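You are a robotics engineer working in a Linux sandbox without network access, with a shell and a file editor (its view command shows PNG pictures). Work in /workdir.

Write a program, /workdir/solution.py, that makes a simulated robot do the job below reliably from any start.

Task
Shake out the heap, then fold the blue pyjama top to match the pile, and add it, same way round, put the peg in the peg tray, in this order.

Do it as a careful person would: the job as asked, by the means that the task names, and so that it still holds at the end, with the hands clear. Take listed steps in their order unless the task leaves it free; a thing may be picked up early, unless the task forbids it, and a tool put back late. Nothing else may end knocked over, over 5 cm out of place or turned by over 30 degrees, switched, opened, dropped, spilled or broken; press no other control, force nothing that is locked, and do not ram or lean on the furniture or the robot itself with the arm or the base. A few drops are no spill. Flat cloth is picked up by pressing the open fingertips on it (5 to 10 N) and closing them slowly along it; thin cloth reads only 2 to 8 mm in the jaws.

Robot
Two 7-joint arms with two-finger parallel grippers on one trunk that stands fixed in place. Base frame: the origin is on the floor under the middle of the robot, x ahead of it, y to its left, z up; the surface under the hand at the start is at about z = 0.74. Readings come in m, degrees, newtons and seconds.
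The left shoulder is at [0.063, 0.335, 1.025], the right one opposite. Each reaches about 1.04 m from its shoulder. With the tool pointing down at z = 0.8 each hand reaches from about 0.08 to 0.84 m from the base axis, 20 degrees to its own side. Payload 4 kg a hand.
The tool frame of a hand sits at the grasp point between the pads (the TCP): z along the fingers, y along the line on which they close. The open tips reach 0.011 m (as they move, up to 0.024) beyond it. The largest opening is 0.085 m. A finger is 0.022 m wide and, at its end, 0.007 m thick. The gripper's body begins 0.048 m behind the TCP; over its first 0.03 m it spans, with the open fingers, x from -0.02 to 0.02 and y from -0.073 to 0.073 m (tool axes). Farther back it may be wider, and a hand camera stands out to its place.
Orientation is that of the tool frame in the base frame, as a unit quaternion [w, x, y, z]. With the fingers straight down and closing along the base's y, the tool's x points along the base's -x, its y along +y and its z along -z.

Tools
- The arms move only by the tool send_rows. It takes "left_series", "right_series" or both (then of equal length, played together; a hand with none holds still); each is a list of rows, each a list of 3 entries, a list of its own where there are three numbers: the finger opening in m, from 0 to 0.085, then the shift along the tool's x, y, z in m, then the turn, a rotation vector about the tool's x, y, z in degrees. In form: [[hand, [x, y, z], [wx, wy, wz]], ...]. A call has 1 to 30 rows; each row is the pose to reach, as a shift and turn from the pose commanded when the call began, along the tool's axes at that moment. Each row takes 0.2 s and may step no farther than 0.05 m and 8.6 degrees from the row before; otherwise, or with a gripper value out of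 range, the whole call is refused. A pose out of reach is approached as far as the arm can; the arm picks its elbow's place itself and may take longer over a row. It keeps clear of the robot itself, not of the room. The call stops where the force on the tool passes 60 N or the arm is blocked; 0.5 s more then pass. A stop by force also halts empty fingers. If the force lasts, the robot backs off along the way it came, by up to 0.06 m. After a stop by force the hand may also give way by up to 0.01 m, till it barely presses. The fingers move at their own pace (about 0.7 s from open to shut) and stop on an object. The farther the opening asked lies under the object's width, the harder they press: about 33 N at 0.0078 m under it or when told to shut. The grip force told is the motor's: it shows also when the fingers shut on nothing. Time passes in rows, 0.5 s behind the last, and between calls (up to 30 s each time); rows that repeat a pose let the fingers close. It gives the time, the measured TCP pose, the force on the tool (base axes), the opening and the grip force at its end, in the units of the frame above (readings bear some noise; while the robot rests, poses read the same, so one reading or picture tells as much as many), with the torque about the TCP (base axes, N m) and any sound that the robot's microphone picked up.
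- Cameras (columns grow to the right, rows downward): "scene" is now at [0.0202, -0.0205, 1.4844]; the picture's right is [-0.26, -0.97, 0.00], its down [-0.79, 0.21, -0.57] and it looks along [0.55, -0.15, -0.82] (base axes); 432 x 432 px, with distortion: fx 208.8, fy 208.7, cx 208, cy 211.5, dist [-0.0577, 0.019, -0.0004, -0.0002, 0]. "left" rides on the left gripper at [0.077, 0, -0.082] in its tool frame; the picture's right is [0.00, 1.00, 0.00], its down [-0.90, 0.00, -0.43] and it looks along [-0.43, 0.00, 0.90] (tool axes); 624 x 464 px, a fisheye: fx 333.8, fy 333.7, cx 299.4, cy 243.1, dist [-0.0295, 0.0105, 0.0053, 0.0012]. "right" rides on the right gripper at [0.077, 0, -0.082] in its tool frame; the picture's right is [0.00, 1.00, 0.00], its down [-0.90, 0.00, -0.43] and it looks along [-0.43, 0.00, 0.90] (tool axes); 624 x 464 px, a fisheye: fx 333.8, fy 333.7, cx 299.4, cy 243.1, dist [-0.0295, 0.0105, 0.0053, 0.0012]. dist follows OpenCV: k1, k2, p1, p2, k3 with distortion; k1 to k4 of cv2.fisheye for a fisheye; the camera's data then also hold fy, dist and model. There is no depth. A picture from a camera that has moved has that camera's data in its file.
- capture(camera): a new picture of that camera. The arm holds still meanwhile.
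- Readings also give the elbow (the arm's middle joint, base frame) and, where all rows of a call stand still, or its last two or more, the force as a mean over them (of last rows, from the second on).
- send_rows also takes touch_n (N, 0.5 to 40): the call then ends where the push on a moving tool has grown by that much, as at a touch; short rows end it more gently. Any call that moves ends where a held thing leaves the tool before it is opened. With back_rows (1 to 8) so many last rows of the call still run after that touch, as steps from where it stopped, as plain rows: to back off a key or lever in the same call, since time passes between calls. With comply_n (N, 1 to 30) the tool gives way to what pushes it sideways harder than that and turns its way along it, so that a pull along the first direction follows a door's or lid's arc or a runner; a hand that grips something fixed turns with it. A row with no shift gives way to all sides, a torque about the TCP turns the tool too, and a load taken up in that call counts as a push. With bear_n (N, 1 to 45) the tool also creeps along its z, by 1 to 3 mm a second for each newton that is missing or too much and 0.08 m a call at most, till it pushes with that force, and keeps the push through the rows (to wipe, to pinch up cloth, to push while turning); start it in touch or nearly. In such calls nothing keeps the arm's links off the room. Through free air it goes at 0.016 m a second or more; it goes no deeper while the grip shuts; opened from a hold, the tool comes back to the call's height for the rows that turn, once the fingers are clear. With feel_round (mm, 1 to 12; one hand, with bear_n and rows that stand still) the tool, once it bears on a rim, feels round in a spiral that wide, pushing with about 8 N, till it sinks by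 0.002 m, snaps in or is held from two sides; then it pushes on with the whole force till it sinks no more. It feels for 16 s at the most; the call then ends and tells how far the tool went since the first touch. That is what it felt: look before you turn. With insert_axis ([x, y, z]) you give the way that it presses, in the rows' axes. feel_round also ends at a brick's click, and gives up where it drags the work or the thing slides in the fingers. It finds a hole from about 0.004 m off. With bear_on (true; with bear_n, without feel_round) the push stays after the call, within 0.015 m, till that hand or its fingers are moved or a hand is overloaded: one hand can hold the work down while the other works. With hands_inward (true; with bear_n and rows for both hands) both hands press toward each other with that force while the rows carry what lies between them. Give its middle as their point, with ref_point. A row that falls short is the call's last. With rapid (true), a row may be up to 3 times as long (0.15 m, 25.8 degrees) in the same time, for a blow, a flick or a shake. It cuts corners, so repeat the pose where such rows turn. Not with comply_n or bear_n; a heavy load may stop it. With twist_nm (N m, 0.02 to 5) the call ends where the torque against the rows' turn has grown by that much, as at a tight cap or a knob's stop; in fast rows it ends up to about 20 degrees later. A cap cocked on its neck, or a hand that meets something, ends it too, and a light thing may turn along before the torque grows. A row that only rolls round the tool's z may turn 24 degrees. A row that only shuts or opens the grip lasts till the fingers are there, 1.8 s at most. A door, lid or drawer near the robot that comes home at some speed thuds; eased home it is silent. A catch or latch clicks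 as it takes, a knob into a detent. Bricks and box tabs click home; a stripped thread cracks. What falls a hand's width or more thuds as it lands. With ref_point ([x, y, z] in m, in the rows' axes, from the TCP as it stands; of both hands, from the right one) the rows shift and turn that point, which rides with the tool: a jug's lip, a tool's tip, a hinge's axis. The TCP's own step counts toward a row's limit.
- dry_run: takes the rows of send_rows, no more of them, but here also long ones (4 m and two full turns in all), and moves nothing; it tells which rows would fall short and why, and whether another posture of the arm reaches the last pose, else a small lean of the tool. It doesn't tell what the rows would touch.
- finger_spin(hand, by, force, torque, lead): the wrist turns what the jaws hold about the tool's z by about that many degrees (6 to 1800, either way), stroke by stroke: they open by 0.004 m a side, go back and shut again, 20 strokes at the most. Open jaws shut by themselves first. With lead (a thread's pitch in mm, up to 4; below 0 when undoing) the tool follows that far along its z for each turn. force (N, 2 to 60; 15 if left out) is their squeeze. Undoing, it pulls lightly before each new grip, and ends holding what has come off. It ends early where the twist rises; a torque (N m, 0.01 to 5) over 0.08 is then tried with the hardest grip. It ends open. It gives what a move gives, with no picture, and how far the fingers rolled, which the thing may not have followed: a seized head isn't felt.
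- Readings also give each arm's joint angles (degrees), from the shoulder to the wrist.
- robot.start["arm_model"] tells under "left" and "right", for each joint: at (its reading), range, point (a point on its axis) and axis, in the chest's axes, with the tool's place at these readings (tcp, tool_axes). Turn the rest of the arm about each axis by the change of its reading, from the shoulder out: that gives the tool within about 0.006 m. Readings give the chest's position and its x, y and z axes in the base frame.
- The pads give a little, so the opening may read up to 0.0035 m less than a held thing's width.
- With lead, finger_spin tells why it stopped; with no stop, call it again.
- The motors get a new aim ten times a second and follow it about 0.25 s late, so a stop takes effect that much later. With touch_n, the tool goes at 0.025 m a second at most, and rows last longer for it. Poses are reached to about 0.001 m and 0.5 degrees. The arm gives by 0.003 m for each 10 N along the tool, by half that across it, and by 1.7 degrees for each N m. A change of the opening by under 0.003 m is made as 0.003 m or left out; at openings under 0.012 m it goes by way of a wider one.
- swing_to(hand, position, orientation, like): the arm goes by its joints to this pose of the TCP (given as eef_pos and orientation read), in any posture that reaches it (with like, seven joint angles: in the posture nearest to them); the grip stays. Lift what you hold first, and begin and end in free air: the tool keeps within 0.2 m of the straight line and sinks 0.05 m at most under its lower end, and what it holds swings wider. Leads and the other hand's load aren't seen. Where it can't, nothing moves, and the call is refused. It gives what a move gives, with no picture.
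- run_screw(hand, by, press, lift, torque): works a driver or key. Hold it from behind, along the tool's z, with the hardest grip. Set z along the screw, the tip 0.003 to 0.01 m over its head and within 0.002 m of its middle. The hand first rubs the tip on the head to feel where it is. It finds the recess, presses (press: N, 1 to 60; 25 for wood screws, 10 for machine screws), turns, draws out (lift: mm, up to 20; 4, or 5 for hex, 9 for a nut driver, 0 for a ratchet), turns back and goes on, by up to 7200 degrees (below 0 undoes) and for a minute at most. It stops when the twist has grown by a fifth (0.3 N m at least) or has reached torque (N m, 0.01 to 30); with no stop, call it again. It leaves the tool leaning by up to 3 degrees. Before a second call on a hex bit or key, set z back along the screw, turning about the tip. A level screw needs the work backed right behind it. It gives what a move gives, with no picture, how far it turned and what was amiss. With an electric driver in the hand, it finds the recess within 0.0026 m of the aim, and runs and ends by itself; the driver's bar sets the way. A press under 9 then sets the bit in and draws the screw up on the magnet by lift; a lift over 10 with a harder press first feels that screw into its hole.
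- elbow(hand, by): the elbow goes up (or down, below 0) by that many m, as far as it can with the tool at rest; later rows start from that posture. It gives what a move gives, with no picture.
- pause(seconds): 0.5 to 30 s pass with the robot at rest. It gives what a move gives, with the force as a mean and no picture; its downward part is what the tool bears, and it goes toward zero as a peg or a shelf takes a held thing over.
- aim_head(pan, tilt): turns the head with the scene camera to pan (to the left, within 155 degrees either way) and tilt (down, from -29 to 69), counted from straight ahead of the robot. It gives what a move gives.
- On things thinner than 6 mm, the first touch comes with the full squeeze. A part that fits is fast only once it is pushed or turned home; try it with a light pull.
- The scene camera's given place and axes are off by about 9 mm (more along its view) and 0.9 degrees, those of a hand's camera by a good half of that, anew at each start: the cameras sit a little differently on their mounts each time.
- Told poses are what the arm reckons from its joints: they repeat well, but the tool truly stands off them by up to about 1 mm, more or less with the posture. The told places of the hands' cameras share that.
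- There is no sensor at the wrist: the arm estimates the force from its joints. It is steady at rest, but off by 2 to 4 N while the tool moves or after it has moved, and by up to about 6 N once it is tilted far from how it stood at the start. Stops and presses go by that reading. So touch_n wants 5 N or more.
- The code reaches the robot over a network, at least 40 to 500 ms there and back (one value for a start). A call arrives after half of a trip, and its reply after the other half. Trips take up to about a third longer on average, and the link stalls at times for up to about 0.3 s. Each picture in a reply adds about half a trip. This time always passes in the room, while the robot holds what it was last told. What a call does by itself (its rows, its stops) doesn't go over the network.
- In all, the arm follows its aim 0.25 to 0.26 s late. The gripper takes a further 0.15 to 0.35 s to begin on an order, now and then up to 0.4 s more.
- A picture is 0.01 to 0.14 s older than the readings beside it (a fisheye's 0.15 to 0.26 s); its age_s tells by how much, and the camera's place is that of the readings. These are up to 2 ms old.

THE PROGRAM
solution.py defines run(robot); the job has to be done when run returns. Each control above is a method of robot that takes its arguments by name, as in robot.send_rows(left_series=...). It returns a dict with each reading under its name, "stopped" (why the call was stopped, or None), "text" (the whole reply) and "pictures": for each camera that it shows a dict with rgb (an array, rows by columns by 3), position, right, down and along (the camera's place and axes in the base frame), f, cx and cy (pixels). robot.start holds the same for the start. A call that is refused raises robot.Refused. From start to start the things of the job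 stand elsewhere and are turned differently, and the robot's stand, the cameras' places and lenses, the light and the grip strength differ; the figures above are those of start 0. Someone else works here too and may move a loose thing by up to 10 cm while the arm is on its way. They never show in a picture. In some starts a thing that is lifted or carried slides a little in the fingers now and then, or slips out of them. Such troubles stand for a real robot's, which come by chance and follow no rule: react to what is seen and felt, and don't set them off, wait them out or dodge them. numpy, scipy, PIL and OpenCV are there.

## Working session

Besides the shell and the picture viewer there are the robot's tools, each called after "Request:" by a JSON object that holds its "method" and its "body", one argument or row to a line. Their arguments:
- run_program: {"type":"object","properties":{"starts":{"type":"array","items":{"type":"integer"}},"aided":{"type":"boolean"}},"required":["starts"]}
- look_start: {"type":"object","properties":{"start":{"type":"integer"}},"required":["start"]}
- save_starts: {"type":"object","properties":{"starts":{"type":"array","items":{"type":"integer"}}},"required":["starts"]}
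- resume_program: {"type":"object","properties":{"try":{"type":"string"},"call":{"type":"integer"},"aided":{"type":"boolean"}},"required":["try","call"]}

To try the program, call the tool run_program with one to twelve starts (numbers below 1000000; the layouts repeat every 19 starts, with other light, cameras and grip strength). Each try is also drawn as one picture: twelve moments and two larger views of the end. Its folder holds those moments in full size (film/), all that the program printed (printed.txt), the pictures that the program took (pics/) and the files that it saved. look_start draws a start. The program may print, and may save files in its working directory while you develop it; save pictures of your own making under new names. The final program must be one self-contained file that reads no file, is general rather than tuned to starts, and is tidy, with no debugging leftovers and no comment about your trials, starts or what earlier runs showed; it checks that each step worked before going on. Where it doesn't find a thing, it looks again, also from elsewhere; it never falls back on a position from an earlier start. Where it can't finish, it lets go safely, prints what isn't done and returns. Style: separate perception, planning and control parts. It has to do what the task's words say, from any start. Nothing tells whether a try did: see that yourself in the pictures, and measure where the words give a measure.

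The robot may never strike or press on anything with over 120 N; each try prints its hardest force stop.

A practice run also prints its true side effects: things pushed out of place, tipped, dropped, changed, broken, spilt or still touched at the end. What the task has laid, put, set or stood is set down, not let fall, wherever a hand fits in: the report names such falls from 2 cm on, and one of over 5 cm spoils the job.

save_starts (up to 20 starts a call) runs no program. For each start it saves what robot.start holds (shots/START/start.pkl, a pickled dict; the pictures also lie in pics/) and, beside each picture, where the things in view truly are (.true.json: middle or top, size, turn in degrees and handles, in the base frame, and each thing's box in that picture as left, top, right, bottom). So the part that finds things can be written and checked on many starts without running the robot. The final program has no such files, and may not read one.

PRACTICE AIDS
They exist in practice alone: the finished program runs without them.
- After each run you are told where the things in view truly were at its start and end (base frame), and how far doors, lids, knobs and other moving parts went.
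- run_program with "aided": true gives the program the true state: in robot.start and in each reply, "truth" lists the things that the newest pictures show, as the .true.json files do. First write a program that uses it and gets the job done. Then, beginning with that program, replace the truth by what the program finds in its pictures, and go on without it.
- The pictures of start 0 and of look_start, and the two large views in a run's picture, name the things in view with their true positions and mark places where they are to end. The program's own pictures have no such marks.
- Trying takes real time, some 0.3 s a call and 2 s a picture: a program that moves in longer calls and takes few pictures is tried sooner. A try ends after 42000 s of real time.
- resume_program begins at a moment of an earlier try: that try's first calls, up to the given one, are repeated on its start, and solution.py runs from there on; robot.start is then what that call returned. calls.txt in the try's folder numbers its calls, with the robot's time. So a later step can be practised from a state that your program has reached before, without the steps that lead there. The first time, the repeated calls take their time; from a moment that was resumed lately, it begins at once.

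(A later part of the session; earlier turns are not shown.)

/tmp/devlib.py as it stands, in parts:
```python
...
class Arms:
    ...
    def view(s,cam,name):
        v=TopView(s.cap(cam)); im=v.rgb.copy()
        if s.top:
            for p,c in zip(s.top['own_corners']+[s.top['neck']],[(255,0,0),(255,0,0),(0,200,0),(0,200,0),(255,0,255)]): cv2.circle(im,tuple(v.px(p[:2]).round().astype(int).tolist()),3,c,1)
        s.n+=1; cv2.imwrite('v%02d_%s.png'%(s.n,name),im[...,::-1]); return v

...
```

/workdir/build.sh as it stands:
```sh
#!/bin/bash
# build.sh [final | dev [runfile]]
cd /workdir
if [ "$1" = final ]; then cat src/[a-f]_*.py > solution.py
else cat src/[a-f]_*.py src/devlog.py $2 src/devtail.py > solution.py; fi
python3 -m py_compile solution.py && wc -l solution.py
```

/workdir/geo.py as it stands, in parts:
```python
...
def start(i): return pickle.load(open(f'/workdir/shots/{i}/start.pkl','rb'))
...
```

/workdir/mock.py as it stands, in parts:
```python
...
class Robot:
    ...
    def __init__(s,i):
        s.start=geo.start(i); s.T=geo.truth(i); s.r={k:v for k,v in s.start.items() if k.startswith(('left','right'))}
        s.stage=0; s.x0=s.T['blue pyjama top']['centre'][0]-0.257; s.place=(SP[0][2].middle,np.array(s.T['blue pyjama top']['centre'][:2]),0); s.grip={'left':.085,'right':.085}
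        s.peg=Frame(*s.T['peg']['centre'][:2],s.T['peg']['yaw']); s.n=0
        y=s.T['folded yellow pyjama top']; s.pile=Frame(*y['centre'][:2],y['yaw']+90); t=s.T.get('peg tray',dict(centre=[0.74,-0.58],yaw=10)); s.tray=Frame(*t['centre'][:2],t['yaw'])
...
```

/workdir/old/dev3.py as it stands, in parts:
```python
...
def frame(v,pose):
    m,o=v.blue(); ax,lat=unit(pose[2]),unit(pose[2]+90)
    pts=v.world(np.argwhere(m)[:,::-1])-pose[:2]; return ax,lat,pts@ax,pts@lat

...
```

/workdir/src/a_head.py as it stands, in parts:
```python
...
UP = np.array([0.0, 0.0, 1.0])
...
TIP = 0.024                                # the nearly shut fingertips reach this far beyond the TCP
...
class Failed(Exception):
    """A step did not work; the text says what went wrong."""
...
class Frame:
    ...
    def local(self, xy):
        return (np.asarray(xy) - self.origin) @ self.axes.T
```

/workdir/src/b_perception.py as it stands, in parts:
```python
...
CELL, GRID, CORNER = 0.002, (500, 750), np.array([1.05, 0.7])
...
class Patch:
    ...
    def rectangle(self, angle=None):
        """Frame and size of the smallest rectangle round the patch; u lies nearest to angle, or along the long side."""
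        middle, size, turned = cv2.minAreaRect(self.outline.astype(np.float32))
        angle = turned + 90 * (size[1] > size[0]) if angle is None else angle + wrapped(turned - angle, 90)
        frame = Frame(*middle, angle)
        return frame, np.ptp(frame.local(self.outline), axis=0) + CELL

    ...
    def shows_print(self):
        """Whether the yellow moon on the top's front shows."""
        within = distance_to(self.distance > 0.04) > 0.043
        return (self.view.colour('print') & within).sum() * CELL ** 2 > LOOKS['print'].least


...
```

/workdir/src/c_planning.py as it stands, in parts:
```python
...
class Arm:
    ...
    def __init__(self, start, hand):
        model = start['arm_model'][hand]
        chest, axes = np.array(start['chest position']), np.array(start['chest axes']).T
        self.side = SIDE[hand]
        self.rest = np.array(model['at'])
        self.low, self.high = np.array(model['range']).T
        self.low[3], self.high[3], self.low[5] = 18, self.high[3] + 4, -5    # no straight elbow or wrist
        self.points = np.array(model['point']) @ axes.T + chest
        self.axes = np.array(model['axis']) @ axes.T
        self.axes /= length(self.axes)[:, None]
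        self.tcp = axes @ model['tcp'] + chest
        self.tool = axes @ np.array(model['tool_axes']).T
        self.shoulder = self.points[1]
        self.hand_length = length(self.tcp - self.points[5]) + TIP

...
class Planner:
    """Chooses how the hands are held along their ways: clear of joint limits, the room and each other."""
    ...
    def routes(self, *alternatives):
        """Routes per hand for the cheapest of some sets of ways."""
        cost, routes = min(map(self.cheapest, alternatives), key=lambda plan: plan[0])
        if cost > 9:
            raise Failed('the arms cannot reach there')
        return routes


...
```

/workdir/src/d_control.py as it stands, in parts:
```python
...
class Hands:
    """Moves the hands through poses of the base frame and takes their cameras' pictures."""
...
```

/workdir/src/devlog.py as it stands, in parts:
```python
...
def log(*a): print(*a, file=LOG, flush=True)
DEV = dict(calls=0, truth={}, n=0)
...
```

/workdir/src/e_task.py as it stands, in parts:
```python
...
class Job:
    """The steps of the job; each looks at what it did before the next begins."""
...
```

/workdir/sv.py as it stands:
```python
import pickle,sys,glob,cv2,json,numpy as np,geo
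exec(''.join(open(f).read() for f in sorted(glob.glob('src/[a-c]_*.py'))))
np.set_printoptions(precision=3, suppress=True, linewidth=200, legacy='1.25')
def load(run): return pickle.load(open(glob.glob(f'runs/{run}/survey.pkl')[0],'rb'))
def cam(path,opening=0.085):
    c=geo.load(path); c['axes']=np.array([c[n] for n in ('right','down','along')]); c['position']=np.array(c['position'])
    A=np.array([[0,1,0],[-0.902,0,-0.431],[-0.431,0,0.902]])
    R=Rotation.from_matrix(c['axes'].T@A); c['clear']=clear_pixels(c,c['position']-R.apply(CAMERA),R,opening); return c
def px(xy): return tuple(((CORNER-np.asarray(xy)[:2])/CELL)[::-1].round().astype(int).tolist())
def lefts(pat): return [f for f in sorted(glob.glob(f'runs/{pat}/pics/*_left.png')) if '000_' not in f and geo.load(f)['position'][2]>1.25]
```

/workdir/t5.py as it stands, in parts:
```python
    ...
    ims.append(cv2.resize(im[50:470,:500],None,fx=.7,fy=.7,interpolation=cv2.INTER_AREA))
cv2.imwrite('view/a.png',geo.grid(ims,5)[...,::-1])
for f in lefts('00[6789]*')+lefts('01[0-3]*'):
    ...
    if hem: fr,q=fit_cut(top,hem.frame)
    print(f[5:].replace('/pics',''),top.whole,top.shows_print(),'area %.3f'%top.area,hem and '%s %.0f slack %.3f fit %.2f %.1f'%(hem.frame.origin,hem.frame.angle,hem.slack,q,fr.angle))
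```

```bash
cd /workdir && cat src/d_control.py && cat src/e_task.py && cat src/devlog.py src/devtail.py
```

```text
# --------------------------------------------------------------------------------------- control

class Hands:
    """Moves the hands through poses of the base frame and takes their cameras' pictures."""

    def __init__(self, robot):
        self.robot, self.reading = robot, robot.start
        self.arms = {hand: Arm(robot.start, hand) for hand in HANDS}
        self.aim = {hand: self.measured(hand) for hand in HANDS}
        self.opening = {hand: min(self.width(hand), OPEN) for hand in HANDS}
        self.mount_error = {hand: np.zeros(6) for hand in HANDS}

    def call(self, tool, **arguments):
        try:
            reply = getattr(self.robot, tool)(**arguments)
        except self.robot.Refused as refusal:
            raise Failed(f'{tool} was refused: {refusal}') from None
        self.reading = {**self.reading, **reply}
        return reply

    def measured(self, hand):
        return (np.array(self.reading[hand + '_eef_pos']),
                Rotation.from_quat(np.roll(self.reading[hand + '_orientation'], -1)))

    def fingertips(self, hand):
        position, rotation = self.measured(hand)
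        return position + TIP * rotation.apply(UP)

    def width(self, hand):
        return self.reading[hand + '_gripper_width']

    def holds(self, hand):
        return self.opening[hand] == 0 and self.width(hand) > 0.0013

    def is_at(self, hand, pose, near=0.003, turned=1.0):
        position, rotation = self.measured(hand)
        return length(position - pose[0]) < near and np.degrees((rotation.inv() * pose[1]).magnitude()) < turned

    def picture(self, hand):
        camera = dict(self.call('capture', camera=hand)['pictures'][hand])
        camera['position'] = np.array(camera['position'])
        camera['axes'] = np.array([camera[name] for name in ('right', 'down', 'along')])
        camera['clear'] = clear_pixels(camera, *self.measured(hand), self.width(hand))
        return remounted(camera, self.mount_error[hand])

    def swing(self, hand, pose, posture=None):
        """Take an empty hand through free air to a pose."""
        position, rotation = pose
        if posture is None:
            if self.is_at(hand, pose):
                return
            posture = self.arms[hand].posture(position[None], Rotation.concatenate([rotation]), np.array([10.0]))[0]
        self.call('swing_to', hand=hand, position=position.tolist(),
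                  orientation=np.roll(rotation.as_quat(), 1).tolist(), like=posture.tolist())
        self.aim[hand] = self.measured(hand)
        if not self.is_at(hand, pose, 0.01, 3):
            raise Failed(f'the {hand} arm was stopped on its way')

    def rest_pose(self, hand):
        return self.arms[hand].vantage(np.array([0.42, 0.4 * SIDE[hand]]), 0.5, pitch=10)

    def go(self, goals):
        """Swing the hands to (pose, posture) goals; a hand without one rests at its side. If one is in the way, it gives room."""
        rests = [(hand, (self.rest_pose(hand), None)) for hand in HANDS]
        idle = [rest for rest in rests if rest[0] not in goals]
        busy = sorted(goals.items(), key=lambda goal: -goal[1][0][0][0])
        orders = [idle + busy, busy[::-1] + idle, rests + busy, rests[::-1] + busy[::-1]]
        for order in orders:
            try:
                for hand, goal in order:
                    self.swing(hand, *goal)
                return
            except Failed:
                if order is orders[-1]:
                    raise

    def look_from(self, hand, pose):
        self.go({hand: (pose, None)})
        self.set_opening({hand: OPEN})
        return self.picture(hand)

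    def send(self, rows, **options):
        """Play rows of (position, rotation, opening) per hand. Returns whether they ran to their end."""
        for first in range(0, len(next(iter(rows.values()))), 30):
            parts = {hand: series[first:first + 30] for hand, series in rows.items()}
            arguments = {}
            for hand, part in parts.items():
                origin, back = self.aim[hand][0], self.aim[hand][1].inv()
                arguments[hand + '_series'] = [
                    [float(opening), back.apply(position - origin).tolist(), (back * rotation).as_rotvec(degrees=True).tolist()]
                    for position, rotation, opening in part]
            stopped = self.call('send_rows', **arguments, **options)['stopped']
            arrived = not stopped
            for hand, part in parts.items():
                position, rotation, self.opening[hand] = part[-1]
                if 'bear_n' in options and not stopped:
                    push = rotation.apply(UP)
                    self.aim[hand] = position + push * ((self.measured(hand)[0] - position) @ push + 0.002), rotation
                else:
                    arrived &= self.is_at(hand, part[-1], 0.025, 12)
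                    self.aim[hand] = (position, rotation) if self.is_at(hand, part[-1]) and not stopped else self.measured(hand)
            if not arrived:
                return False
        return True

    def move(self, poses, step=0.045, opening=None, **options):
        """Take hands together in straight lines through their lists of poses."""
        rows = {hand: [] for hand in poses}
        last = {hand: self.aim[hand] for hand in poses}
        for goals in zip(*poses.values()):
            legs = {hand: (goal[0] - last[hand][0], (last[hand][1].inv() * goal[1]).as_rotvec())
                    for hand, goal in zip(poses, goals)}
            count = max(int(max(length(shift) / step, np.degrees(length(turn)) / 8)) + 1 for shift, turn in legs.values())
            for hand, (shift, turn) in legs.items():
                rows[hand] += [(last[hand][0] + shift * t, last[hand][1] * Rotation.from_rotvec(turn * t),
                                self.opening[hand] if opening is None else opening) for t in np.arange(1, count + 1) / count]
            last = dict(zip(poses, goals))
        return self.send(rows, **options)

    def shift(self, shifts, **options):
        return self.move({hand: [(self.aim[hand][0] + by, self.aim[hand][1])] for hand, by in shifts.items()}, **options)

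    def set_opening(self, openings):
        rows = {hand: [(*self.aim[hand], opening)] for hand, opening in openings.items() if abs(opening - self.opening[hand]) > 0.002}
        if rows:
            self.send(rows)

    def reach(self, routes, opening):
        self.set_opening(dict.fromkeys(routes, opening))
        self.go({hand: (route.poses[0], route.posture) for hand, route in routes.items()})

    def pinch(self, routes, opening):
        """Press the open fingertips on the cloth and close them slowly along it."""
        self.reach(routes, opening)
        empty = list(routes)
        for opening in (opening, opening + 0.008, opening + 0.016):
            if not (self.move({hand: [routes[hand].poses[1]] for hand in empty}, step=0.03, opening=opening)
                    and self.send({hand: [(*self.aim[hand], opening * share) for share in (1, 1, 0.5, 0)] for hand in empty}, bear_n=7)):
                raise Failed('a hand was stopped on its way down to the cloth')
            empty = [hand for hand in empty if not self.holds(hand)]
            if not empty:
                return
            self.shift(dict.fromkeys(empty, 0.025 * UP))
            self.set_opening(dict.fromkeys(empty, opening + 0.008))
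        raise Failed('the fingers got no hold on the cloth')

    def carry(self, routes, first, last=-1, step=0.045):
        """Follow a part of the routes with a load."""
        arrived = self.move({hand: route.poses[first:last] for hand, route in routes.items()}, step)
        self.check_hold(routes)
        if not arrived:
            raise Failed('the hands were stopped with their load')

    def check_hold(self, hands):
        for hand in hands:
            if not self.holds(hand):
                raise Failed(f'the {hand} hand lost its hold')

    def shake(self, hands, stroke):
        self.send({hand: [(self.aim[hand][0] + np.multiply(stroke, out), self.aim[hand][1], 0) for out in (1, 1, 0, 0) * 2]
                   for hand in hands}, rapid=True)
        self.check_hold(hands)

    def stretch(self, routes, index):
        """Part the hands toward a pose of their routes till the cloth is taut. Gives routes that keep that gap."""
        self.move({hand: [route.poses[index]] for hand, route in routes.items()}, step=0.005, touch_n=5)
        self.check_hold(routes)
        return {hand: route._replace(poses=[(position + self.aim[hand][0] - route.poses[index][0], rotation)
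                                            for position, rotation in route.poses]) for hand, route in routes.items()}

    def release(self, routes, opening=0.032, drift=(0, 0, 0)):
        """Open, drifting along the cloth if asked, and withdraw upward."""
        self.shift(dict.fromkeys(routes, np.array(drift)), opening=opening)
        self.move({hand: [(self.aim[hand][0] + drift + 0.03 * UP, self.aim[hand][1]), route.poses[-1]] for hand, route in routes.items()})

    def raise_hand(self, hand, height):
        """Bring the fingertips straight up to a height, if they are lower."""
        rise = TABLE_Z + height - self.fingertips(hand)[2]
        if rise > 0.005:
            self.shift({hand: rise * UP})

    def lower_to(self, hand, tip):
        """Bring the fingertips to a point, with the fingers as upright as they reach."""
        rotation = fingers_down([heading(self.aim[hand][1].apply([0, 1, 0])) - 90])
        rotation = self.arms[hand].within_reach(tip, rotation)[0]
        return tip - TIP * rotation.apply(UP), rotation


# ------------------------------------------------------------------------------------------ task

class Job:
    """The steps of the job; each looks at what it did before the next begins."""

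    VIEWPOINTS = np.array([(0.45, 0.1), (0.45, -0.35), (0.45, 0.4), (0.45, -0.6), (0.7, 0.2), (0.7, -0.4), (0.3, -0.1)])

    def __init__(self, robot):
        self.hands = Hands(robot)
        self.room = self.planner = None

    def find(self, name, near, altitude=0.58, height=None):
        """The patch of a thing: looked for round a point first, then all over the table."""
        found = None
        for xy in (np.asarray(near), *self.VIEWPOINTS):
            for _ in range(3):
                hand = 'left' if xy[1] > (-0.08 if name == 'top' else 0.08) else 'right'
                camera = self.hands.look_from(hand, self.hands.arms[hand].vantage(xy + (0, 0.02 * SIDE[hand]), altitude))
                patch = View(camera, height or LOOKS[name].height).find(name)
                if not patch:
                    break
                found = patch if not found or patch.whole or patch.area > found.area else found
                if patch.whole and length(patch.middle - xy) < 0.3 * altitude:
                    return patch
                xy = patch.better_viewpoint()
            if found:
                return found
            altitude = 0.58
        raise Failed(f'the {name} is nowhere to be seen')

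    def calibrate(self, hand, name, xy, others):
        """Learn how a hand's camera sits from views of a thing and from other poses. Gives the corrected pictures."""
        arm = self.hands.arms[hand]
        xy = xy + 0.04 * unit(heading(arm.shoulder[:2] - xy))
        poses = others + [camera_pose(xy, 0.45, 180 + arm.side * turn) for turn in (70, -110)]
        cameras = [self.hands.look_from(hand, pose) for pose in poses]
        self.hands.mount_error[hand] = mount_error(cameras, name)
        return [remounted(camera, self.hands.mount_error[hand]) for camera in cameras]

    def survey(self):
        """Calibrate both hand cameras and map the table."""
        left, right = (self.hands.arms[hand] for hand in HANDS)
        xy = self.find('pile', self.VIEWPOINTS[1]).middle
        cameras = self.calibrate('right', 'pile', xy, [right.vantage(xy + (dx, 0), 0.45, pitch=5) for dx in (-0.07, 0.12)])
        piles = [View(camera, LOOKS['pile'].height).find('pile') for camera in cameras]
        if not all(piles):
            raise Failed('the pile does not show from all sides')
        pile = read_pile(self.find('pile', piles[-1].middle, 0.45, outline_height(*piles[:2])))
        xy = self.find('top', self.VIEWPOINTS[0]).middle
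        cameras = self.calibrate('left', 'top', xy, [left.vantage(xy + (0.14, 0.12), 0.55), left.vantage(xy - (0.14, 0), 0.45, pitch=0)])
        edge = np.vstack([View(camera, 0).table_edge() for camera in cameras])
        if not len(edge):
            raise Failed("the table's edge does not show")
        self.room = Room(np.median(edge[:, 0]), View(cameras[0], 0).sharp_outlines(), self.find('top', xy), pile)
        self.planner = Planner(self.hands.arms, self.room)

    def look(self):
        return self.find('top', (self.room.hem_x - 0.22, self.room.lane))

    def look_at_pile(self):
        pile = self.room.pile
        self.room.pile = read_pile(self.find('pile', pile.frame.origin, 0.45, pile.patch.view.height))

    def let_go(self):
        """Lay down the cloth that the hands hold, over the lane, and lift them clear."""
        hands = self.hands
        holding = [hand for hand in HANDS if hands.holds(hand)]
        empty = [hand for hand in HANDS if hand not in holding]
        hands.set_opening({hand: 0.04 for hand in empty if hands.opening[hand] < 0.03})
        for hand in empty:
            hands.raise_hand(hand, 0.17)
        tips = {hand: hands.fingertips(hand) for hand in holding}
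        if any(tip[2] - TABLE_Z > self.room.support(tip[:2]) + 0.04 for tip in tips.values()):
            middle = np.mean(list(tips.values()), 0)
            for hand in empty:
                hands.shift({hand: (0, 0.15 * SIDE[hand], 0)})
                with suppress(Failed):
                    hands.swing(hand, hands.rest_pose(hand))
            stations = (above(self.room.spot(self.room.edge + 0.35), max(middle[2] - TABLE_Z, 0.3)),
                        above(self.room.spot(self.room.edge + 0.15), 0.03))
            hands.move({hand: [hands.lower_to(hand, station + (tip - middle) * (0.6, 0.6, 0)) for station in stations]
                        for hand, tip in tips.items()})
        hands.set_opening(dict.fromkeys(holding, 0.04))
        for hand in holding:
            hands.raise_hand(hand, 0.17)

    def shake_by_one_tip(self, top, tip):
        routes = self.planner.routes(*ways_by_one_tip(self.room, top, tip))
        self.hands.pinch(routes, 0.035)
        self.hands.carry(routes, 2, 4)
        self.hands.shake(routes, (0, 0, -0.1))
        self.hands.carry(routes, 4)
        return self.put_down(routes)

    def shake_by_two_tips(self, top, tips):
        routes = self.planner.routes(*ways_by_two_tips(self.room, top, tips))
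        self.hands.pinch(routes, 0.035)
        self.hands.carry(routes, 2, 5)
        routes = self.hands.stretch(routes, 5)
        self.hands.shake(routes, (0, 0, -0.1))
        self.hands.carry(routes, 6)
        return self.put_down(routes)

    def lay_by_hem(self, top, hem, right):
        """Lay the top flat, or turn it halfway there. Gives the place of the corner that is the right hand's."""
        flat = abs(wrapped(heading(hem.corners[-right] - hem.corners[right]) - 90)) < 115
        ways = ways_to_lay_flat(self.room, top, hem, right) if flat else ways_to_turn_hem(self.room, top, hem, -right)
        routes = self.planner.routes(*ways)
        self.hands.pinch(routes, 0.03)
        self.hands.carry(routes, 2, 5)
        if flat:
            self.hands.shake(routes, (0.05, 0, -0.03))
        self.hands.carry(routes, 5)
        places = dict(zip(routes, self.put_down(routes)))
        return places['right' if flat else 'left']

    def put_down(self, routes):
        """Release the cloth. Gives the places where the hands left it."""
        places = [self.hands.fingertips(hand)[:2] for hand in routes]
        self.hands.release(routes)
        return places

    def spread_out(self):
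        """Shake the top out till it lies flat on its front, collar toward the robot. Gives its patch and frame."""
        held, right_corner, lays, pairs, problem = [], None, 0, 0, 'it never lay flat'
        for attempt in range(18):
            try:
                top = self.look()
                hem = find_hem(top)
                body = hem and ready_to_fold(self.room, top, hem, patient=attempt < 10)
                if body:
                    return top, body
                tips = pair_of_tips(top, held) if pairs < 2 else None
                if hem and lays < 5:
                    right = right_side(top, hem, right_corner)
                    held, right_corner, lays = [], None, lays + 1
                    right_corner = self.lay_by_hem(top, hem, right)
                elif tips:
                    held, right_corner, lays, pairs = [], None, 0, pairs + 1
                    held = self.shake_by_two_tips(top, tips)
                else:
                    tip = outer_tips(top)[0]
                    held, right_corner, lays, pairs = [], None, 0, 0
                    held = self.shake_by_one_tip(top, tip)
            except Failed as failure:
                problem = failure
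                self.let_go()
        raise Failed(f'the top could not be spread out: {problem}')

    def fold(self, top, body):
        """Fold the sides in and the hem up. Gives the packet's patch and the heading of its collar."""
        half = self.room.pile.size[1] / 2
        for side in (1, -1):
            routes = self.planner.routes(*ways_to_fold_side(top, body, side, half, 0.03))
            self.hands.pinch(routes, 0.03)
            self.hands.carry(routes, 2, step=0.025)
            self.hands.release(routes, 0.026, np.r_[-0.008 * side * body.axes[1], 0])
            top = self.look()
            if side == 1:
                body = fit_cut(top, body, side)[0]
            edges = [(side * top.span(body, 0, u)).max() for u in np.linspace(0.04, 0.36, 9)]
            if max(edges) > half + 0.022 or min(edges) < half - 0.03:
                raise Failed('a side did not fold in straight')
        routes = self.planner.routes(*ways_to_fold_in_half(top, top.rectangle(body.angle)[0], 0.032))
        self.hands.pinch(routes, 0.032)
        self.hands.carry(routes, 2, step=0.035)
        self.hands.release(routes)
        top = self.find('top', body.world((0.33, 0)), 0.5, 0.015)
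        if not is_neat(top, body.angle, self.room.pile):
            raise Failed('the packet is not neat')
        return top, body.angle

    def add_to_pile(self, top, collar):
        """Lay the packet on the pile, and lay it anew while it is not square on it."""
        aim = np.zeros(2)
        for _ in range(3):
            routes = self.planner.routes(*ways_to_pile(self.room, top, *top.rectangle(collar), aim))
            self.hands.pinch(routes, 0.04)
            self.hands.carry(routes, 2, 5)
            self.hands.carry(routes, 5, step=0.03)
            self.hands.release(routes)
            pile = self.room.pile
            top = self.find('top', pile.frame.origin, 0.45, pile.height + 0.015)
            collar = pile.frame.angle
            if not (is_neat(top, collar, pile) and top.shows_print()):
                raise Failed('the packet came undone on the pile')
            edges = pile.frame.local(top.outline)
            edges = np.array([edges.min(0) + pile.size / 2, edges.max(0) - pile.size / 2])
            if np.abs(edges).max() < 0.019:
                return
            aim = aim - 0.7 * edges.mean(0).clip(-0.03, 0.03)
        raise Failed('the packet does not lie square on the pile')

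    def fold_and_pile(self):
        self.survey()
        for attempts_left in range(4, -1, -1):
            flat = self.spread_out()
            try:
                packet = self.fold(*flat)
                self.look_at_pile()
                return self.add_to_pile(*packet)
            except Failed:
                if not attempts_left:
                    raise
                self.let_go()

    def move_peg(self, peg, tray):
        """Take the peg and set it down in the tray, looking last thing before each descent."""
        hands = self.hands
        routes = self.planner.routes(*ways_for_peg(peg, tray))
        (hand, route), = routes.items()
        over, grip, lifted, brought, floor, _ = route.poses
        hands.reach(routes, 0.05)
        if not View(hands.picture(hand), peg.view.height).still_shows('peg', peg):
            raise Failed('the peg has been moved')
        hands.move({hand: [(grip[0] + 0.025 * UP, grip[1])]})
        hands.move({hand: [grip]}, step=0.005, touch_n=8)
        if not hands.is_at(hand, grip, 0.006, 3):
            raise Failed('the fingers met something over the peg')
        hands.set_opening({hand: 0})
        try:
            if not 0.008 < hands.width(hand) < 0.028:
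                raise Failed('the fingers missed the peg')
            hands.carry(routes, 2, 4, step=0.03)
            if not View(hands.picture(hand), tray.view.height).still_shows('tray', tray):
                raise Failed('the tray has been moved')
            if not self.set_down(hand, floor):
                raise Failed('the peg met something over the tray')
        except Failed:
            if hands.holds(hand):
                hands.raise_hand(hand, 0.075)
                hands.move({hand: [lifted]}, step=0.03)
                self.set_down(hand, grip)
            raise
        hands.release(routes, 0.036)

    def set_down(self, hand, pose):
        """Lower the peg till it rests. Returns whether it got down to the table or to a thin floor on it."""
        self.hands.move({hand: [(pose[0] + 0.04 * UP, pose[1])]}, step=0.02)
        for _ in range(2):
            self.hands.move({hand: [pose]}, step=0.005, touch_n=6)
            if self.hands.is_at(hand, pose, 0.009, 3):
                return True
        return False

    def put_peg_away(self):
        peg, tray, problem = (self.VIEWPOINTS[1],) * 2 + (None,)
        for _ in range(8):
            patches = self.find('tray', tray, 0.4), self.find('peg', peg, 0.4)
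            tray, peg = (patch.middle for patch in patches)
            if (sample(patches[0].distance, patches[1].outline) < 0).all():
                return
            try:
                self.move_peg(*patches[::-1])
                peg = tray
            except Failed as failure:
                problem = failure
                self.hands.set_opening({hand: 0.036 for hand in HANDS if self.hands.opening[hand] == 0})
                self.let_go()
        raise Failed(f'the peg is not in the tray: {problem}')


def run(robot):
    job = Job(robot)
    steps = [('shaking out the top, folding it and adding it to the pile', job.fold_and_pile),
             ('putting the peg in its tray', job.put_peg_away)]
    try:
        while steps:
            steps[0][1]()
            steps.pop(0)
    except Failed as failure:
        print(f'Not done: {"; ".join(name for name, _ in steps)} ({failure}).')
    with suppress(Failed):
        job.let_go()
        job.hands.go({})


# ======== development only ========
import time, json, pickle, traceback
LOG = open('log.txt', 'w')
np.set_printoptions(precision=3, suppress=True, linewidth=200, legacy='1.25')
def log(*a): print(*a, file=LOG, flush=True)
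DEV = dict(calls=0, truth={}, n=0)
def _brief(r):
    out = ['t=%.1f' % r['time_s']]
    for h in HANDS:
        out.append('%s p%s f%s w%.4f q%s' % (h[0].upper(), np.round(r[h+'_eef_pos'], 3).tolist(), r[h+'_contact_force'], r[h+'_gripper_width'], np.round(r[h+'_joint angles']).astype(int).tolist()))
    out += [l for l in r['text'].split('\n') if not l.startswith(('time_s', 'left_', 'right_', 'chest', 'head pan')) and 'allow a turn' not in l]
    if r['stopped']: out.append('STOPPED')
    return ' | '.join(out).replace(', ', ',')
_call = Hands.call
def _logged(self, tool, **kw):
    t = time.time()
    try: r = _call(self, tool, **kw)
    except Failed as e: log('REFUSED', tool, kw.get('hand'), kw.get('position'), e); raise
    DEV['calls'] += 1
    if tool == 'capture':
        DEV['truth'] = {x['name']: x for x in r.get('truth') or [] if 'centre' in x}
        log('#%d cap %s' % (DEV['calls'], kw['camera']), json.dumps({k: v for k, v in DEV['truth'].get('blue pyjama top', {}).items() if k in ('top_z', 'own_corners', 'lies_open', 'neck')}))
    else:
        name = tool if tool != 'send_rows' else 'rows%d' % len(kw.get('left_series', kw.get('right_series'))) + ''.join(' ' + k for k in kw if 'series' not in k)
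        log('#%d %s %.0fs' % (DEV['calls'], name, time.time() - t), _brief(r))
    return r
Hands.call = _logged

_run = run
def run(robot):
    try: _run(robot)
    except BaseException as e: log(traceback.format_exc()); print('CRASH', repr(e)[:200])
```

```bash
cd /workdir && cat >> src/devlog.py <<'EOF'

_finit = Failed.__init__
def _failed(self, *a):
    log('FAILED:', *a); Exception.__init__(self, *a)
Failed.__init__ = _failed
_cheapest = Planner.cheapest
def _cheap(self, ways):
    c, r = _cheapest(self, ways)
    log('   plan', list(ways), 'cost %.2f' % c)
    return c, r
Planner.cheapest = _cheap
def _px(xy): return tuple(int(round(v)) for v in ((CORNER - np.asarray(xy)[:2]) / CELL)[::-1])
def _save():
    if DEV.get('img') is not None: cv2.imwrite(DEV['imgname'], DEV['img'][..., ::-1])
_find = Job.find
def _found(self, name, *a, **k):
    p = _find(self, name, *a, **k)
    DEV['n'] += 1
    img = p.view.rgb.copy(); img[~p.view.seen] //= 3
    DEV['img'], DEV['imgname'], DEV['patch'] = img, 'look_%02d_%s.jpg' % (DEV['n'], name), p
    cv2.putText(img, '%d #%d %s' % (DEV['n'], DEV['calls'], name), (5, 20), 0, 0.6, (255, 255, 0), 2)
    pickle.dump(p.view.camera, open('look_%02d_%s.pkl' % (DEV['n'], name), 'wb'))
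    fr, size = p.rectangle()
    log('LOOK', DEV['n'], name, 'mid', p.middle, 'area %.4f' % p.area, 'whole', p.whole, 'rect', size, '%.1f' % fr.angle, 'print', p.shows_print() if name == 'top' else '')
    _save()
    return p
Job.find = _found
_pinch = Hands.pinch
def _pinched(self, routes, opening):
    img = DEV['img']
    for h, r in routes.items():
        col = (255, 0, 0) if h == 'left' else (0, 255, 0)
        pts = [p + TIP * q.apply(UP) for p, q in r.poses[1:-1]]
        cv2.circle(img, _px(pts[0]), 5, col, 2)
        for a, b in zip(pts, pts[1:]): cv2.line(img, _px(a), _px(b), col, 1)
        log('   route', h, [np.round(p, 3).tolist() for p in pts], 'tilts', [int(np.degrees(np.arccos(-q.apply(UP)[2].clip(-1, 1)))) for p, q in r.poses])
    _save()
    return _pinch(self, routes, opening)
Hands.pinch = _pinched
def _traced(cls, name):
    f = getattr(cls, name)
    def g(self, *a, **k):
        log('=== %s (after call %d, t=%.0f)' % (name, DEV['calls'], self.hands.reading['time_s']))
        if DEV.get('img') is not None and name not in ('let_go',):
            cv2.putText(DEV['img'], name, (5, 45), 0, 0.6, (255, 255, 0), 2); _save()
        return f(self, *a, **k)
    setattr(cls, name, g)
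for _n in ('survey', 'let_go', 'shake_by_one_tip', 'shake_by_two_tips', 'lay_by_hem', 'fold', 'add_to_pile', 'move_peg'): _traced(Job, _n)
_survey = Job.survey
def _surveyed(self):
    _survey(self)
    r = self.room
    log('ROOM edge %.3f lane %.3f hem_x %.3f pile' % (r.edge, r.lane, r.hem_x), r.pile.frame.origin, '%.1f' % r.pile.frame.angle, r.pile.size, '%.3f' % r.pile.height, 'err', self.hands.mount_error)
    pickle.dump(dict(mount=self.hands.mount_error, edge=r.edge, others=r.others, lane=r.lane, hem_x=r.hem_x, pilecam=r.pile.patch.view.camera, pileh=r.pile.patch.view.height, start={k: self.hands.robot.start[k] for k in ('arm_model', 'chest position', 'chest axes')}), open('room.pkl', 'wb'))
Job.survey = _surveyed
_fit_cut = fit_cut
def fit_cut(top, guess, folded=0):
    fr, fit = _fit_cut(top, guess, folded)
    w = fr.local(top.outline)[:, 1]
    log('   fit_cut', fr.origin, '%.1f' % fr.angle, 'fit %.2f' % fit, 'w %.3f %.3f' % (w.min(), w.max()))
    return fr, fit
_find_hem = find_hem
def find_hem(top):
    h = _find_hem(top)
    log('   hem', h and (h.corners, round(h.slack, 3)))
    return h
EOF
cat > looks.py <<'EOF'
"""looks.py RUNDIR... [first last]: contact sheet of annotated looks -> view/a.png"""
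import sys, glob, cv2, numpy as np
dirs = [a for a in sys.argv[1:] if not a.lstrip('-').isdigit()]
nums = [int(a) for a in sys.argv[1:] if a.lstrip('-').isdigit()]
ims = []
for d in dirs:
    for dd in sorted(glob.glob('runs/' + d + '*')):
        fs = sorted(glob.glob(dd + '/look_*.jpg'), key=lambda f: int(f.split('look_')[1].split('_')[0]))
        if nums:
            fs = fs[nums[0]:] if nums[0] < 0 else [f for f in fs if nums[0] <= int(f.split('look_')[1].split('_')[0]) <= nums[-1]]
        else:
            fs = [f for f in fs if 'top' in f][2:]
        for f in fs:
            im = cv2.imread(f)
            head = im[:52, :260].copy()
            im = im[70:470, 130:660].copy()
            m = (head[..., 1] > 200) & (head[..., 2] > 200) & (head[..., 0] < 90)
            im[:52, :260][m] = (0, 0, 255)
            cv2.putText(im, dd[5:], (5, 390), 0, 0.6, (0, 0, 255), 2)
            ims.append(im)
cols = 4 if len(ims) > 6 else 3 if len(ims) > 2 else len(ims)
while len(ims) % cols: ims.append(ims[0] * 0)
sheet = np.vstack([np.hstack(ims[i:i + cols]) for i in range(0, len(ims), cols)])
s = min(1, 1600 / sheet.shape[1])
cv2.imwrite('view/a.png', cv2.resize(sheet, None, fx=s, fy=s, interpolation=cv2.INTER_AREA))
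print(len(ims), sheet.shape)
EOF
cat > ev.sh <<'EOF'
#!/bin/bash
# ev.sh RUNPREFIX : events of the logs
for d in /workdir/runs/$1*; do echo "--- $d"; grep -E '^(===|FAILED|LOOK|ROOM|REFUSED|Traceback|   fit|   plan|[A-Za-z]*Error)|STOPPED' $d/log.txt | grep -vE '^LOOK [0-9]+ pile' | cut -c1-${2:-170}; done
EOF
chmod +x ev.sh; ./build.sh dev; cat mock.py | head -60
```

```text
1257 solution.py
import sys,glob,time,numpy as np,cv2,geo,functools,traceback
import sv
from sv import Rotation,View,GRID_XY,CORNER,CELL,Frame,unit,CAMERA
S={}; exec(''.join(open(f).read() for f in sorted(glob.glob('src/[a-f]_*.py'))),S)
def sprite(f,name='top',h=0.004):
    v=View(sv.cam(f),h); p=v.find(name); t=np.median(v.rgb[v.seen&(np.abs(v.light)<0.05)&(np.abs(v.blue)<0.05)],0)
    return np.clip(v.rgb/t*TAB,0,255).astype(np.float32),p.mask.astype(np.float32),p
TAB=np.array([200,192,180.])
R='runs/%s/pics/%03d_left.png'
SP=[sprite(R%a) for a in (('006_start0',4),('006_start0',16),('006_start0',33),('013_start0',55),('013_start0',88),('013_start0',102),('013_start0',116))]+[sprite('runs/013_start0/pics/134_right.png','top',0.08)]
d=sv.load('017_start19'); v=View(d['rb'],0.012); PILE=(np.clip(v.rgb/np.median(v.rgb[v.seen&(np.abs(v.light)<0.05)&(np.abs(v.blue)<0.05)],0)*TAB,0,255).astype(np.float32),v.find('pile').mask.astype(np.float32),v.find('pile'))
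A=np.array([[0,1,0],[-0.902,0,-0.431],[-0.431,0,0.902]])
class Robot:
    class Refused(Exception): pass
    def __init__(s,i):
        s.start=geo.start(i); s.T=geo.truth(i); s.r={k:v for k,v in s.start.items() if k.startswith(('left','right'))}
        s.stage=0; s.x0=s.T['blue pyjama top']['centre'][0]-0.257; s.place=(SP[0][2].middle,np.array(s.T['blue pyjama top']['centre'][:2]),0); s.grip={'left':.085,'right':.085}
        s.peg=Frame(*s.T['peg']['centre'][:2],s.T['peg']['yaw']); s.n=0
        y=s.T['folded yellow pyjama top']; s.pile=Frame(*y['centre'][:2],y['yaw']+90); t=s.T.get('peg tray',dict(centre=[0.74,-0.58],yaw=10)); s.tray=Frame(*t['centre'][:2],t['yaw'])
    def pose(s,h): return np.array(s.r[h+'_eef_pos']),Rotation.from_quat(np.roll(s.r[h+'_orientation'],-1))
    def swing_to(s,hand,position,orientation,like):
        arm=S['Arm'](s.start,hand); q=np.array([like]); e=np.linalg.norm(arm.forward(q)[0][0]-position); m=np.minimum(q-arm.low,arm.high-q)[0]
        if e>0.005 or m.min()<0: print('   !swing',hand,np.round(position,2),round(e,3),np.round(like))
        s.r[hand+'_eef_pos']=position; s.r[hand+'_orientation']=orientation; s.n+=1; return dict(s.r,stopped=None)
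    def send_rows(s,left_series=None,right_series=None,**kw):
        rel=[]; s.n+=1
        for h,rows in (('left',left_series),('right',right_series)):
            if not rows: continue
            assert len(rows)<=30; k=3 if kw.get('rapid') else 1; last=np.zeros(3),Rotation.identity()
            for g,a,b in rows:
                cur=np.array(a),Rotation.from_rotvec(b,degrees=True); assert 0<=g<=0.085 and np.linalg.norm(cur[0]-last[0])<=0.05*k and np.degrees((last[1].inv()*cur[1]).magnitude())<=8.6*k; last=cur
            p,Q=s.pose(h); p=p+Q.apply(last[0]); Q=Q*last[1]; s.r[h+'_eef_pos']=p.tolist(); s.r[h+'_orientation']=np.roll(Q.as_quat(),1).tolist()
            if s.grip[h]==0 and g>0: rel.append((p+Q.apply([0,0,0.024]))[:2])
            s.grip[h]=g; s.r[h+'_gripper_width']=g or (0.004 if s.stage<7 else 0.016)
        if rel:
            s.stage+=1; m=np.mean(rel,0); k=s.stage
            if k==1: o=SP[1][2].outline; s.place=(o[o[:,0].argmin()]+(0.02,0),m,0)
            if k==2: s.place=(np.array([0.27,0.11]),m,0)
            if k==3: s.place=(np.array([0.69,0.11]),m,0); s.hem=m
            if k in (4,5,6): s.place=(np.array([0.615,0.1]),s.hem,0)
            if k==7: s.place=(SP[7][2].middle,s.pile.origin,s.pile.angle-2)
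            if k==8: s.peg=Frame(*m,s.tray.angle+90)
        return dict(s.r,stopped=None)
    def capture(s,camera):
        c=dict(s.start['pictures'][camera]); p,Q=s.pose(camera); pos=p+Q.apply(CAMERA); ax=Q.apply(A); s.n+=1
        vv,uu=np.indices((464,624)); x,y=(uu-c['cx'])/c['f'],(vv-c['cy'])/c['fy']; td=np.hypot(x,y)+1e-9
        T=np.linspace(0,1.4,300); th=np.interp(td,T*(1+sum(k*T**(2*n+2) for n,k in enumerate(c['dist']))),T)
        ray=np.dstack([x/td*np.sin(th),y/td*np.sin(th),np.cos(th)])@ax
        at=lambda h: pos[:2]+ray[...,:2]*((0.74+h-pos[2])/np.minimum(ray[...,2:],-1e-3))
        P=at(0); im=np.where((P[...,0]>s.x0)[...,None],TAB,55.)
        tub=np.array(s.T['blue pyjama top']['centre'][:2])+(0.17,0.36); q=np.abs(P-tub)-(0.14,0.11); im[q.max(-1)<0]=(150,145,136); im[q.max(-1)<-0.02]=(225,220,208)
        def put(sp,src,dst,ang,h):
            q=((CORNER-(src+Frame(*dst,ang).local(at(h))))/CELL)[...,::-1].astype(np.float32); m=cv2.remap(sp[1],q,None,1)[...,None]; im[:]=im*(1-m)+m*cv2.remap(sp[0],q,None,1)
        put(PILE,PILE[2].rectangle()[0].origin,s.pile.origin,s.pile.angle-2,0.04)
        im[(np.abs(s.tray.local(at(0.03)))<(0.05,0.065)).all(-1)]=(35,150,145); im[(np.abs(s.peg.local(at(0.012)))<(0.038,0.009)).all(-1)]=(200,45,45)
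        k=min(s.stage,7); put(SP[k],*s.place,0.065 if k==7 else 0.004)
        c.update(rgb=cv2.GaussianBlur(im,(0,0),0.7).astype(np.uint8),position=pos,right=ax[0],down=ax[1],along=ax[2]); return dict(pictures={camera:c})
orig=S['Planner'].cheapest; costs=[]
def ch(self,ways):
    r=orig(self,ways); costs[-1].append(r[0]); return r
```

Request:
{"method": "run_program", "body": {
  "starts": [0],
  "aided": true
}}

```text
start 0: the program ran to its end; ended at 999 s after 286 calls; force stops 0; side effects: none; picture: runs/018_start0/film.png
truly, at the start (base frame, m): blue pyjama top middle [0.447, 0.101, 0.772], its own corners (two of the hem, then the upper outer ends) [[0.526, 0.105, 0.741], [0.454, 0.097, 0.741], [0.398, 0.199, 0.741], [0.502, 0.024, 0.741]], the middle of its top edge [0.363, 0.123, 0.745], 20% lying open; peg middle [0.334, -0.508, 0.748], turned -99.0 degrees; peg tray top [0.687, -0.39, 0.744], turned -86.0 degrees; folded yellow pyjama top middle [0.373, -0.324, 0.779], turned -88.0 degrees; folded green pyjama top middle [0.371, -0.321, 0.758], turned -91.0 degrees; linen board middle [0.37, -0.321, 0.744], turned -89.0 degrees; peg tray middle [0.687, -0.39, 0.755], turned -86.0 degrees
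truly, at the end (base frame, m): blue pyjama top middle [0.556, 0.03, 0.748], its own corners (two of the hem, then the upper outer ends) [[0.708, 0.139, 0.744], [0.707, -0.084, 0.764], [0.474, -0.106, 0.741], [0.429, 0.177, 0.752]], the middle of its top edge [0.364, 0.021, 0.749], 70% lying open; peg middle [0.334, -0.508, 0.748], turned -99.0 degrees; peg tray top [0.687, -0.39, 0.744], turned -86.0 degrees; folded yellow pyjama top middle [0.373, -0.324, 0.779], turned -88.0 degrees; washing tub middle [0.602, 0.438, 0.782], turned 171.0 degrees; folded green pyjama top middle [0.371, -0.321, 0.758], turned -91.0 degrees; linen board middle [0.37, -0.321, 0.744], turned -89.0 degrees
Not done: shaking out the top, folding it and adding it to the pile; putting the peg in its tray (the top could not be spread out: the right hand lost its hold).
```

```bash
cd /workdir && ./ev.sh 018 | grep -v plan && python3 looks.py 018
```

```text
--- /workdir/runs/018_start0
=== survey (after call 0, t=0)
LOOK 3 top mid [0.451 0.107] area 0.0286 whole True rect [0.241 0.161] 129.3 print False
LOOK 4 top mid [0.445 0.106] area 0.0284 whole True rect [0.24  0.161] 128.7 print False
ROOM edge 0.192 lane 0.030 hem_x 0.700 pile [ 0.37  -0.322] 1.7 [0.223 0.187] 0.047 err {'left': array([ 0.003, -0.   ,  0.002, -0.002, -0.004, -0.   ]), 'right': array([
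LOOK 5 top mid [0.446 0.106] area 0.0288 whole True rect [0.242 0.161] 129.5 print False
=== shake_by_one_tip (after call 28, t=91)
LOOK 6 top mid [0.455 0.03 ] area 0.0556 whole True rect [0.402 0.201] 19.0 print False
=== shake_by_one_tip (after call 40, t=124)
LOOK 7 top mid [0.482 0.045] area 0.0476 whole True rect [0.4   0.191] 2.7 print False
=== shake_by_two_tips (after call 52, t=162)
#59 rows16 touch_n 50s t=196.7 | L p[0.486,0.229,1.265] f[-1.8,-1.7,-3.5] w0.0032 q[18,12,5,53,1,103,-13] | R p[0.486,-0.166,1.264] f[0.0,5.7,-2.6] w0.0028 q[32,14,13,51,
LOOK 8 top mid [0.358 0.068] area 0.0928 whole True rect [0.43 0.28] 91.4 print False
=== shake_by_two_tips (after call 69, t=229)
#76 rows30 touch_n 33s t=258.2 | L p[0.487,0.136,1.266] f[-2.0,-1.3,-1.5] w0.0021 q[28,16,1,49,5,102,-26] | R p[0.488,-0.083,1.259] f[0.6,5.3,-1.3] w0.0046 q[7,18,-24,50,
LOOK 9 top mid [0.429 0.061] area 0.0847 whole True rect [0.37  0.274] 0.6 print True
=== shake_by_one_tip (after call 84, t=282)
LOOK 10 top mid [0.468 0.024] area 0.0586 whole True rect [0.412 0.196] 7.9 print True
=== shake_by_two_tips (after call 96, t=314)
#103 rows15 touch_n 25s t=347.9 | L p[0.487,0.224,1.266] f[-1.6,-0.6,-1.9] w0.0038 q[12,13,-6,52,5,104,-16] | R p[0.486,-0.162,1.263] f[-2.0,4.5,-2.8] w0.0035 q[36,14,18,
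LOOK 11 top mid [0.297 0.072] area 0.0593 whole True rect [0.46  0.186] 101.0 print True
=== shake_by_one_tip (after call 113, t=380)
LOOK 12 top mid [0.482 0.036] area 0.0572 whole True rect [0.408 0.229] 23.1 print True
=== shake_by_two_tips (after call 125, t=413)
#132 rows11 touch_n 33s t=445.9 | L p[0.487,0.257,1.265] f[-2.3,-2.0,-1.5] w0.0021 q[21,12,15,54,-2,103,-7] | R p[0.488,-0.2,1.264] f[-0.2,5.5,-0.8] w0.0053 q[16,14,2,51,
LOOK 13 top mid [0.345 0.056] area 0.0897 whole True rect [0.462 0.255] 89.1 print True
=== shake_by_two_tips (after call 142, t=474)
#149 rows30 touch_n 21s t=502.3 | L p[0.487,0.119,1.265] f[-1.2,-1.3,0.2] w0.0032 q[29,16,6,49,-4,101,6] | R p[0.489,-0.064,1.258] f[1.2,4.4,-2.3] w0.0032 q[10,19,-25,49,
LOOK 14 top mid [0.445 0.054] area 0.0870 whole True rect [0.404 0.277] 4.2 print True
=== shake_by_one_tip (after call 157, t=526)
FAILED: the right hand lost its hold
=== let_go (after call 165, t=564)
LOOK 15 top mid [0.496 0.03 ] area 0.0567 whole True rect [0.443 0.167] 1.6 print True
=== shake_by_two_tips (after call 170, t=580)
#177 rows11 touch_n 32s t=616.8 | L p[0.487,0.245,1.263] f[-3.0,-0.7,-0.9] w0.0046 q[22,12,13,54,-1,102,-9] | R p[0.487,-0.188,1.265] f[-1.9,4.4,-2.8] w0.0038 q[12,14,-6,
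LOOK 16 top mid [0.371 0.063] area 0.1090 whole True rect [0.459 0.36 ] 71.8 print True
   fit_cut [0.437 0.232] 250.0 fit 0.12 w -0.199 0.165
=== lay_by_hem (after call 187, t=648)
LOOK 17 top mid [0.546 0.032] area 0.1191 whole True rect [0.414 0.408] 4.4 print False
   fit_cut [ 0.609 -0.179] 106.4 fit 0.00 w -0.200 0.235
=== lay_by_hem (after call 201, t=700)
LOOK 18 top mid [0.521 0.046] area 0.1076 whole True rect [0.407 0.338] 173.0 print True
=== shake_by_two_tips (after call 215, t=762)
#222 rows18 touch_n 23s t=791.9 | L p[0.486,0.207,1.264] f[-2.5,-2.1,-2.0] w0.0032 q[29,13,16,52,-1,104,-14] | R p[0.488,-0.153,1.261] f[-0.3,4.8,-0.9] w0.0046 q[1,17,-24
LOOK 19 top mid [0.398 0.09 ] area 0.1143 whole True rect [0.388 0.378] 87.2 print True
   fit_cut [0.392 0.29 ] 270.6 fit 0.00 w -0.177 0.204
=== lay_by_hem (after call 232, t=817)
LOOK 20 top mid [0.555 0.013] area 0.1003 whole True rect [0.374 0.32 ] 3.4 print False
   fit_cut [0.728 0.025] 184.2 fit 0.00 w -0.163 0.157
=== lay_by_hem (after call 246, t=869)
LOOK 21 top mid [0.564 0.03 ] area 0.1006 whole True rect [0.356 0.336] 177.5 print False
   fit_cut [0.736 0.033] 181.2 fit 0.00 w -0.175 0.161
=== lay_by_hem (after call 260, t=912)
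LOOK 22 top mid [0.555 0.048] area 0.1083 whole True rect [0.386 0.335] 173.7 print False
   fit_cut [0.737 0.039] 177.3 fit 0.00 w -0.174 0.164
=== lay_by_hem (after call 274, t=955)
FAILED: the top could not be spread out: the right hand lost its hold
=== let_go (after call 284, t=991)Traceback (most recent call last):
  File "/workdir/looks.py", line 22, in <module>
    while len(ims) % cols: ims.append(ims[0] * 0)
          ~~~~~~~~~^~~~~~
ZeroDivisionError: integer modulo by zero
```

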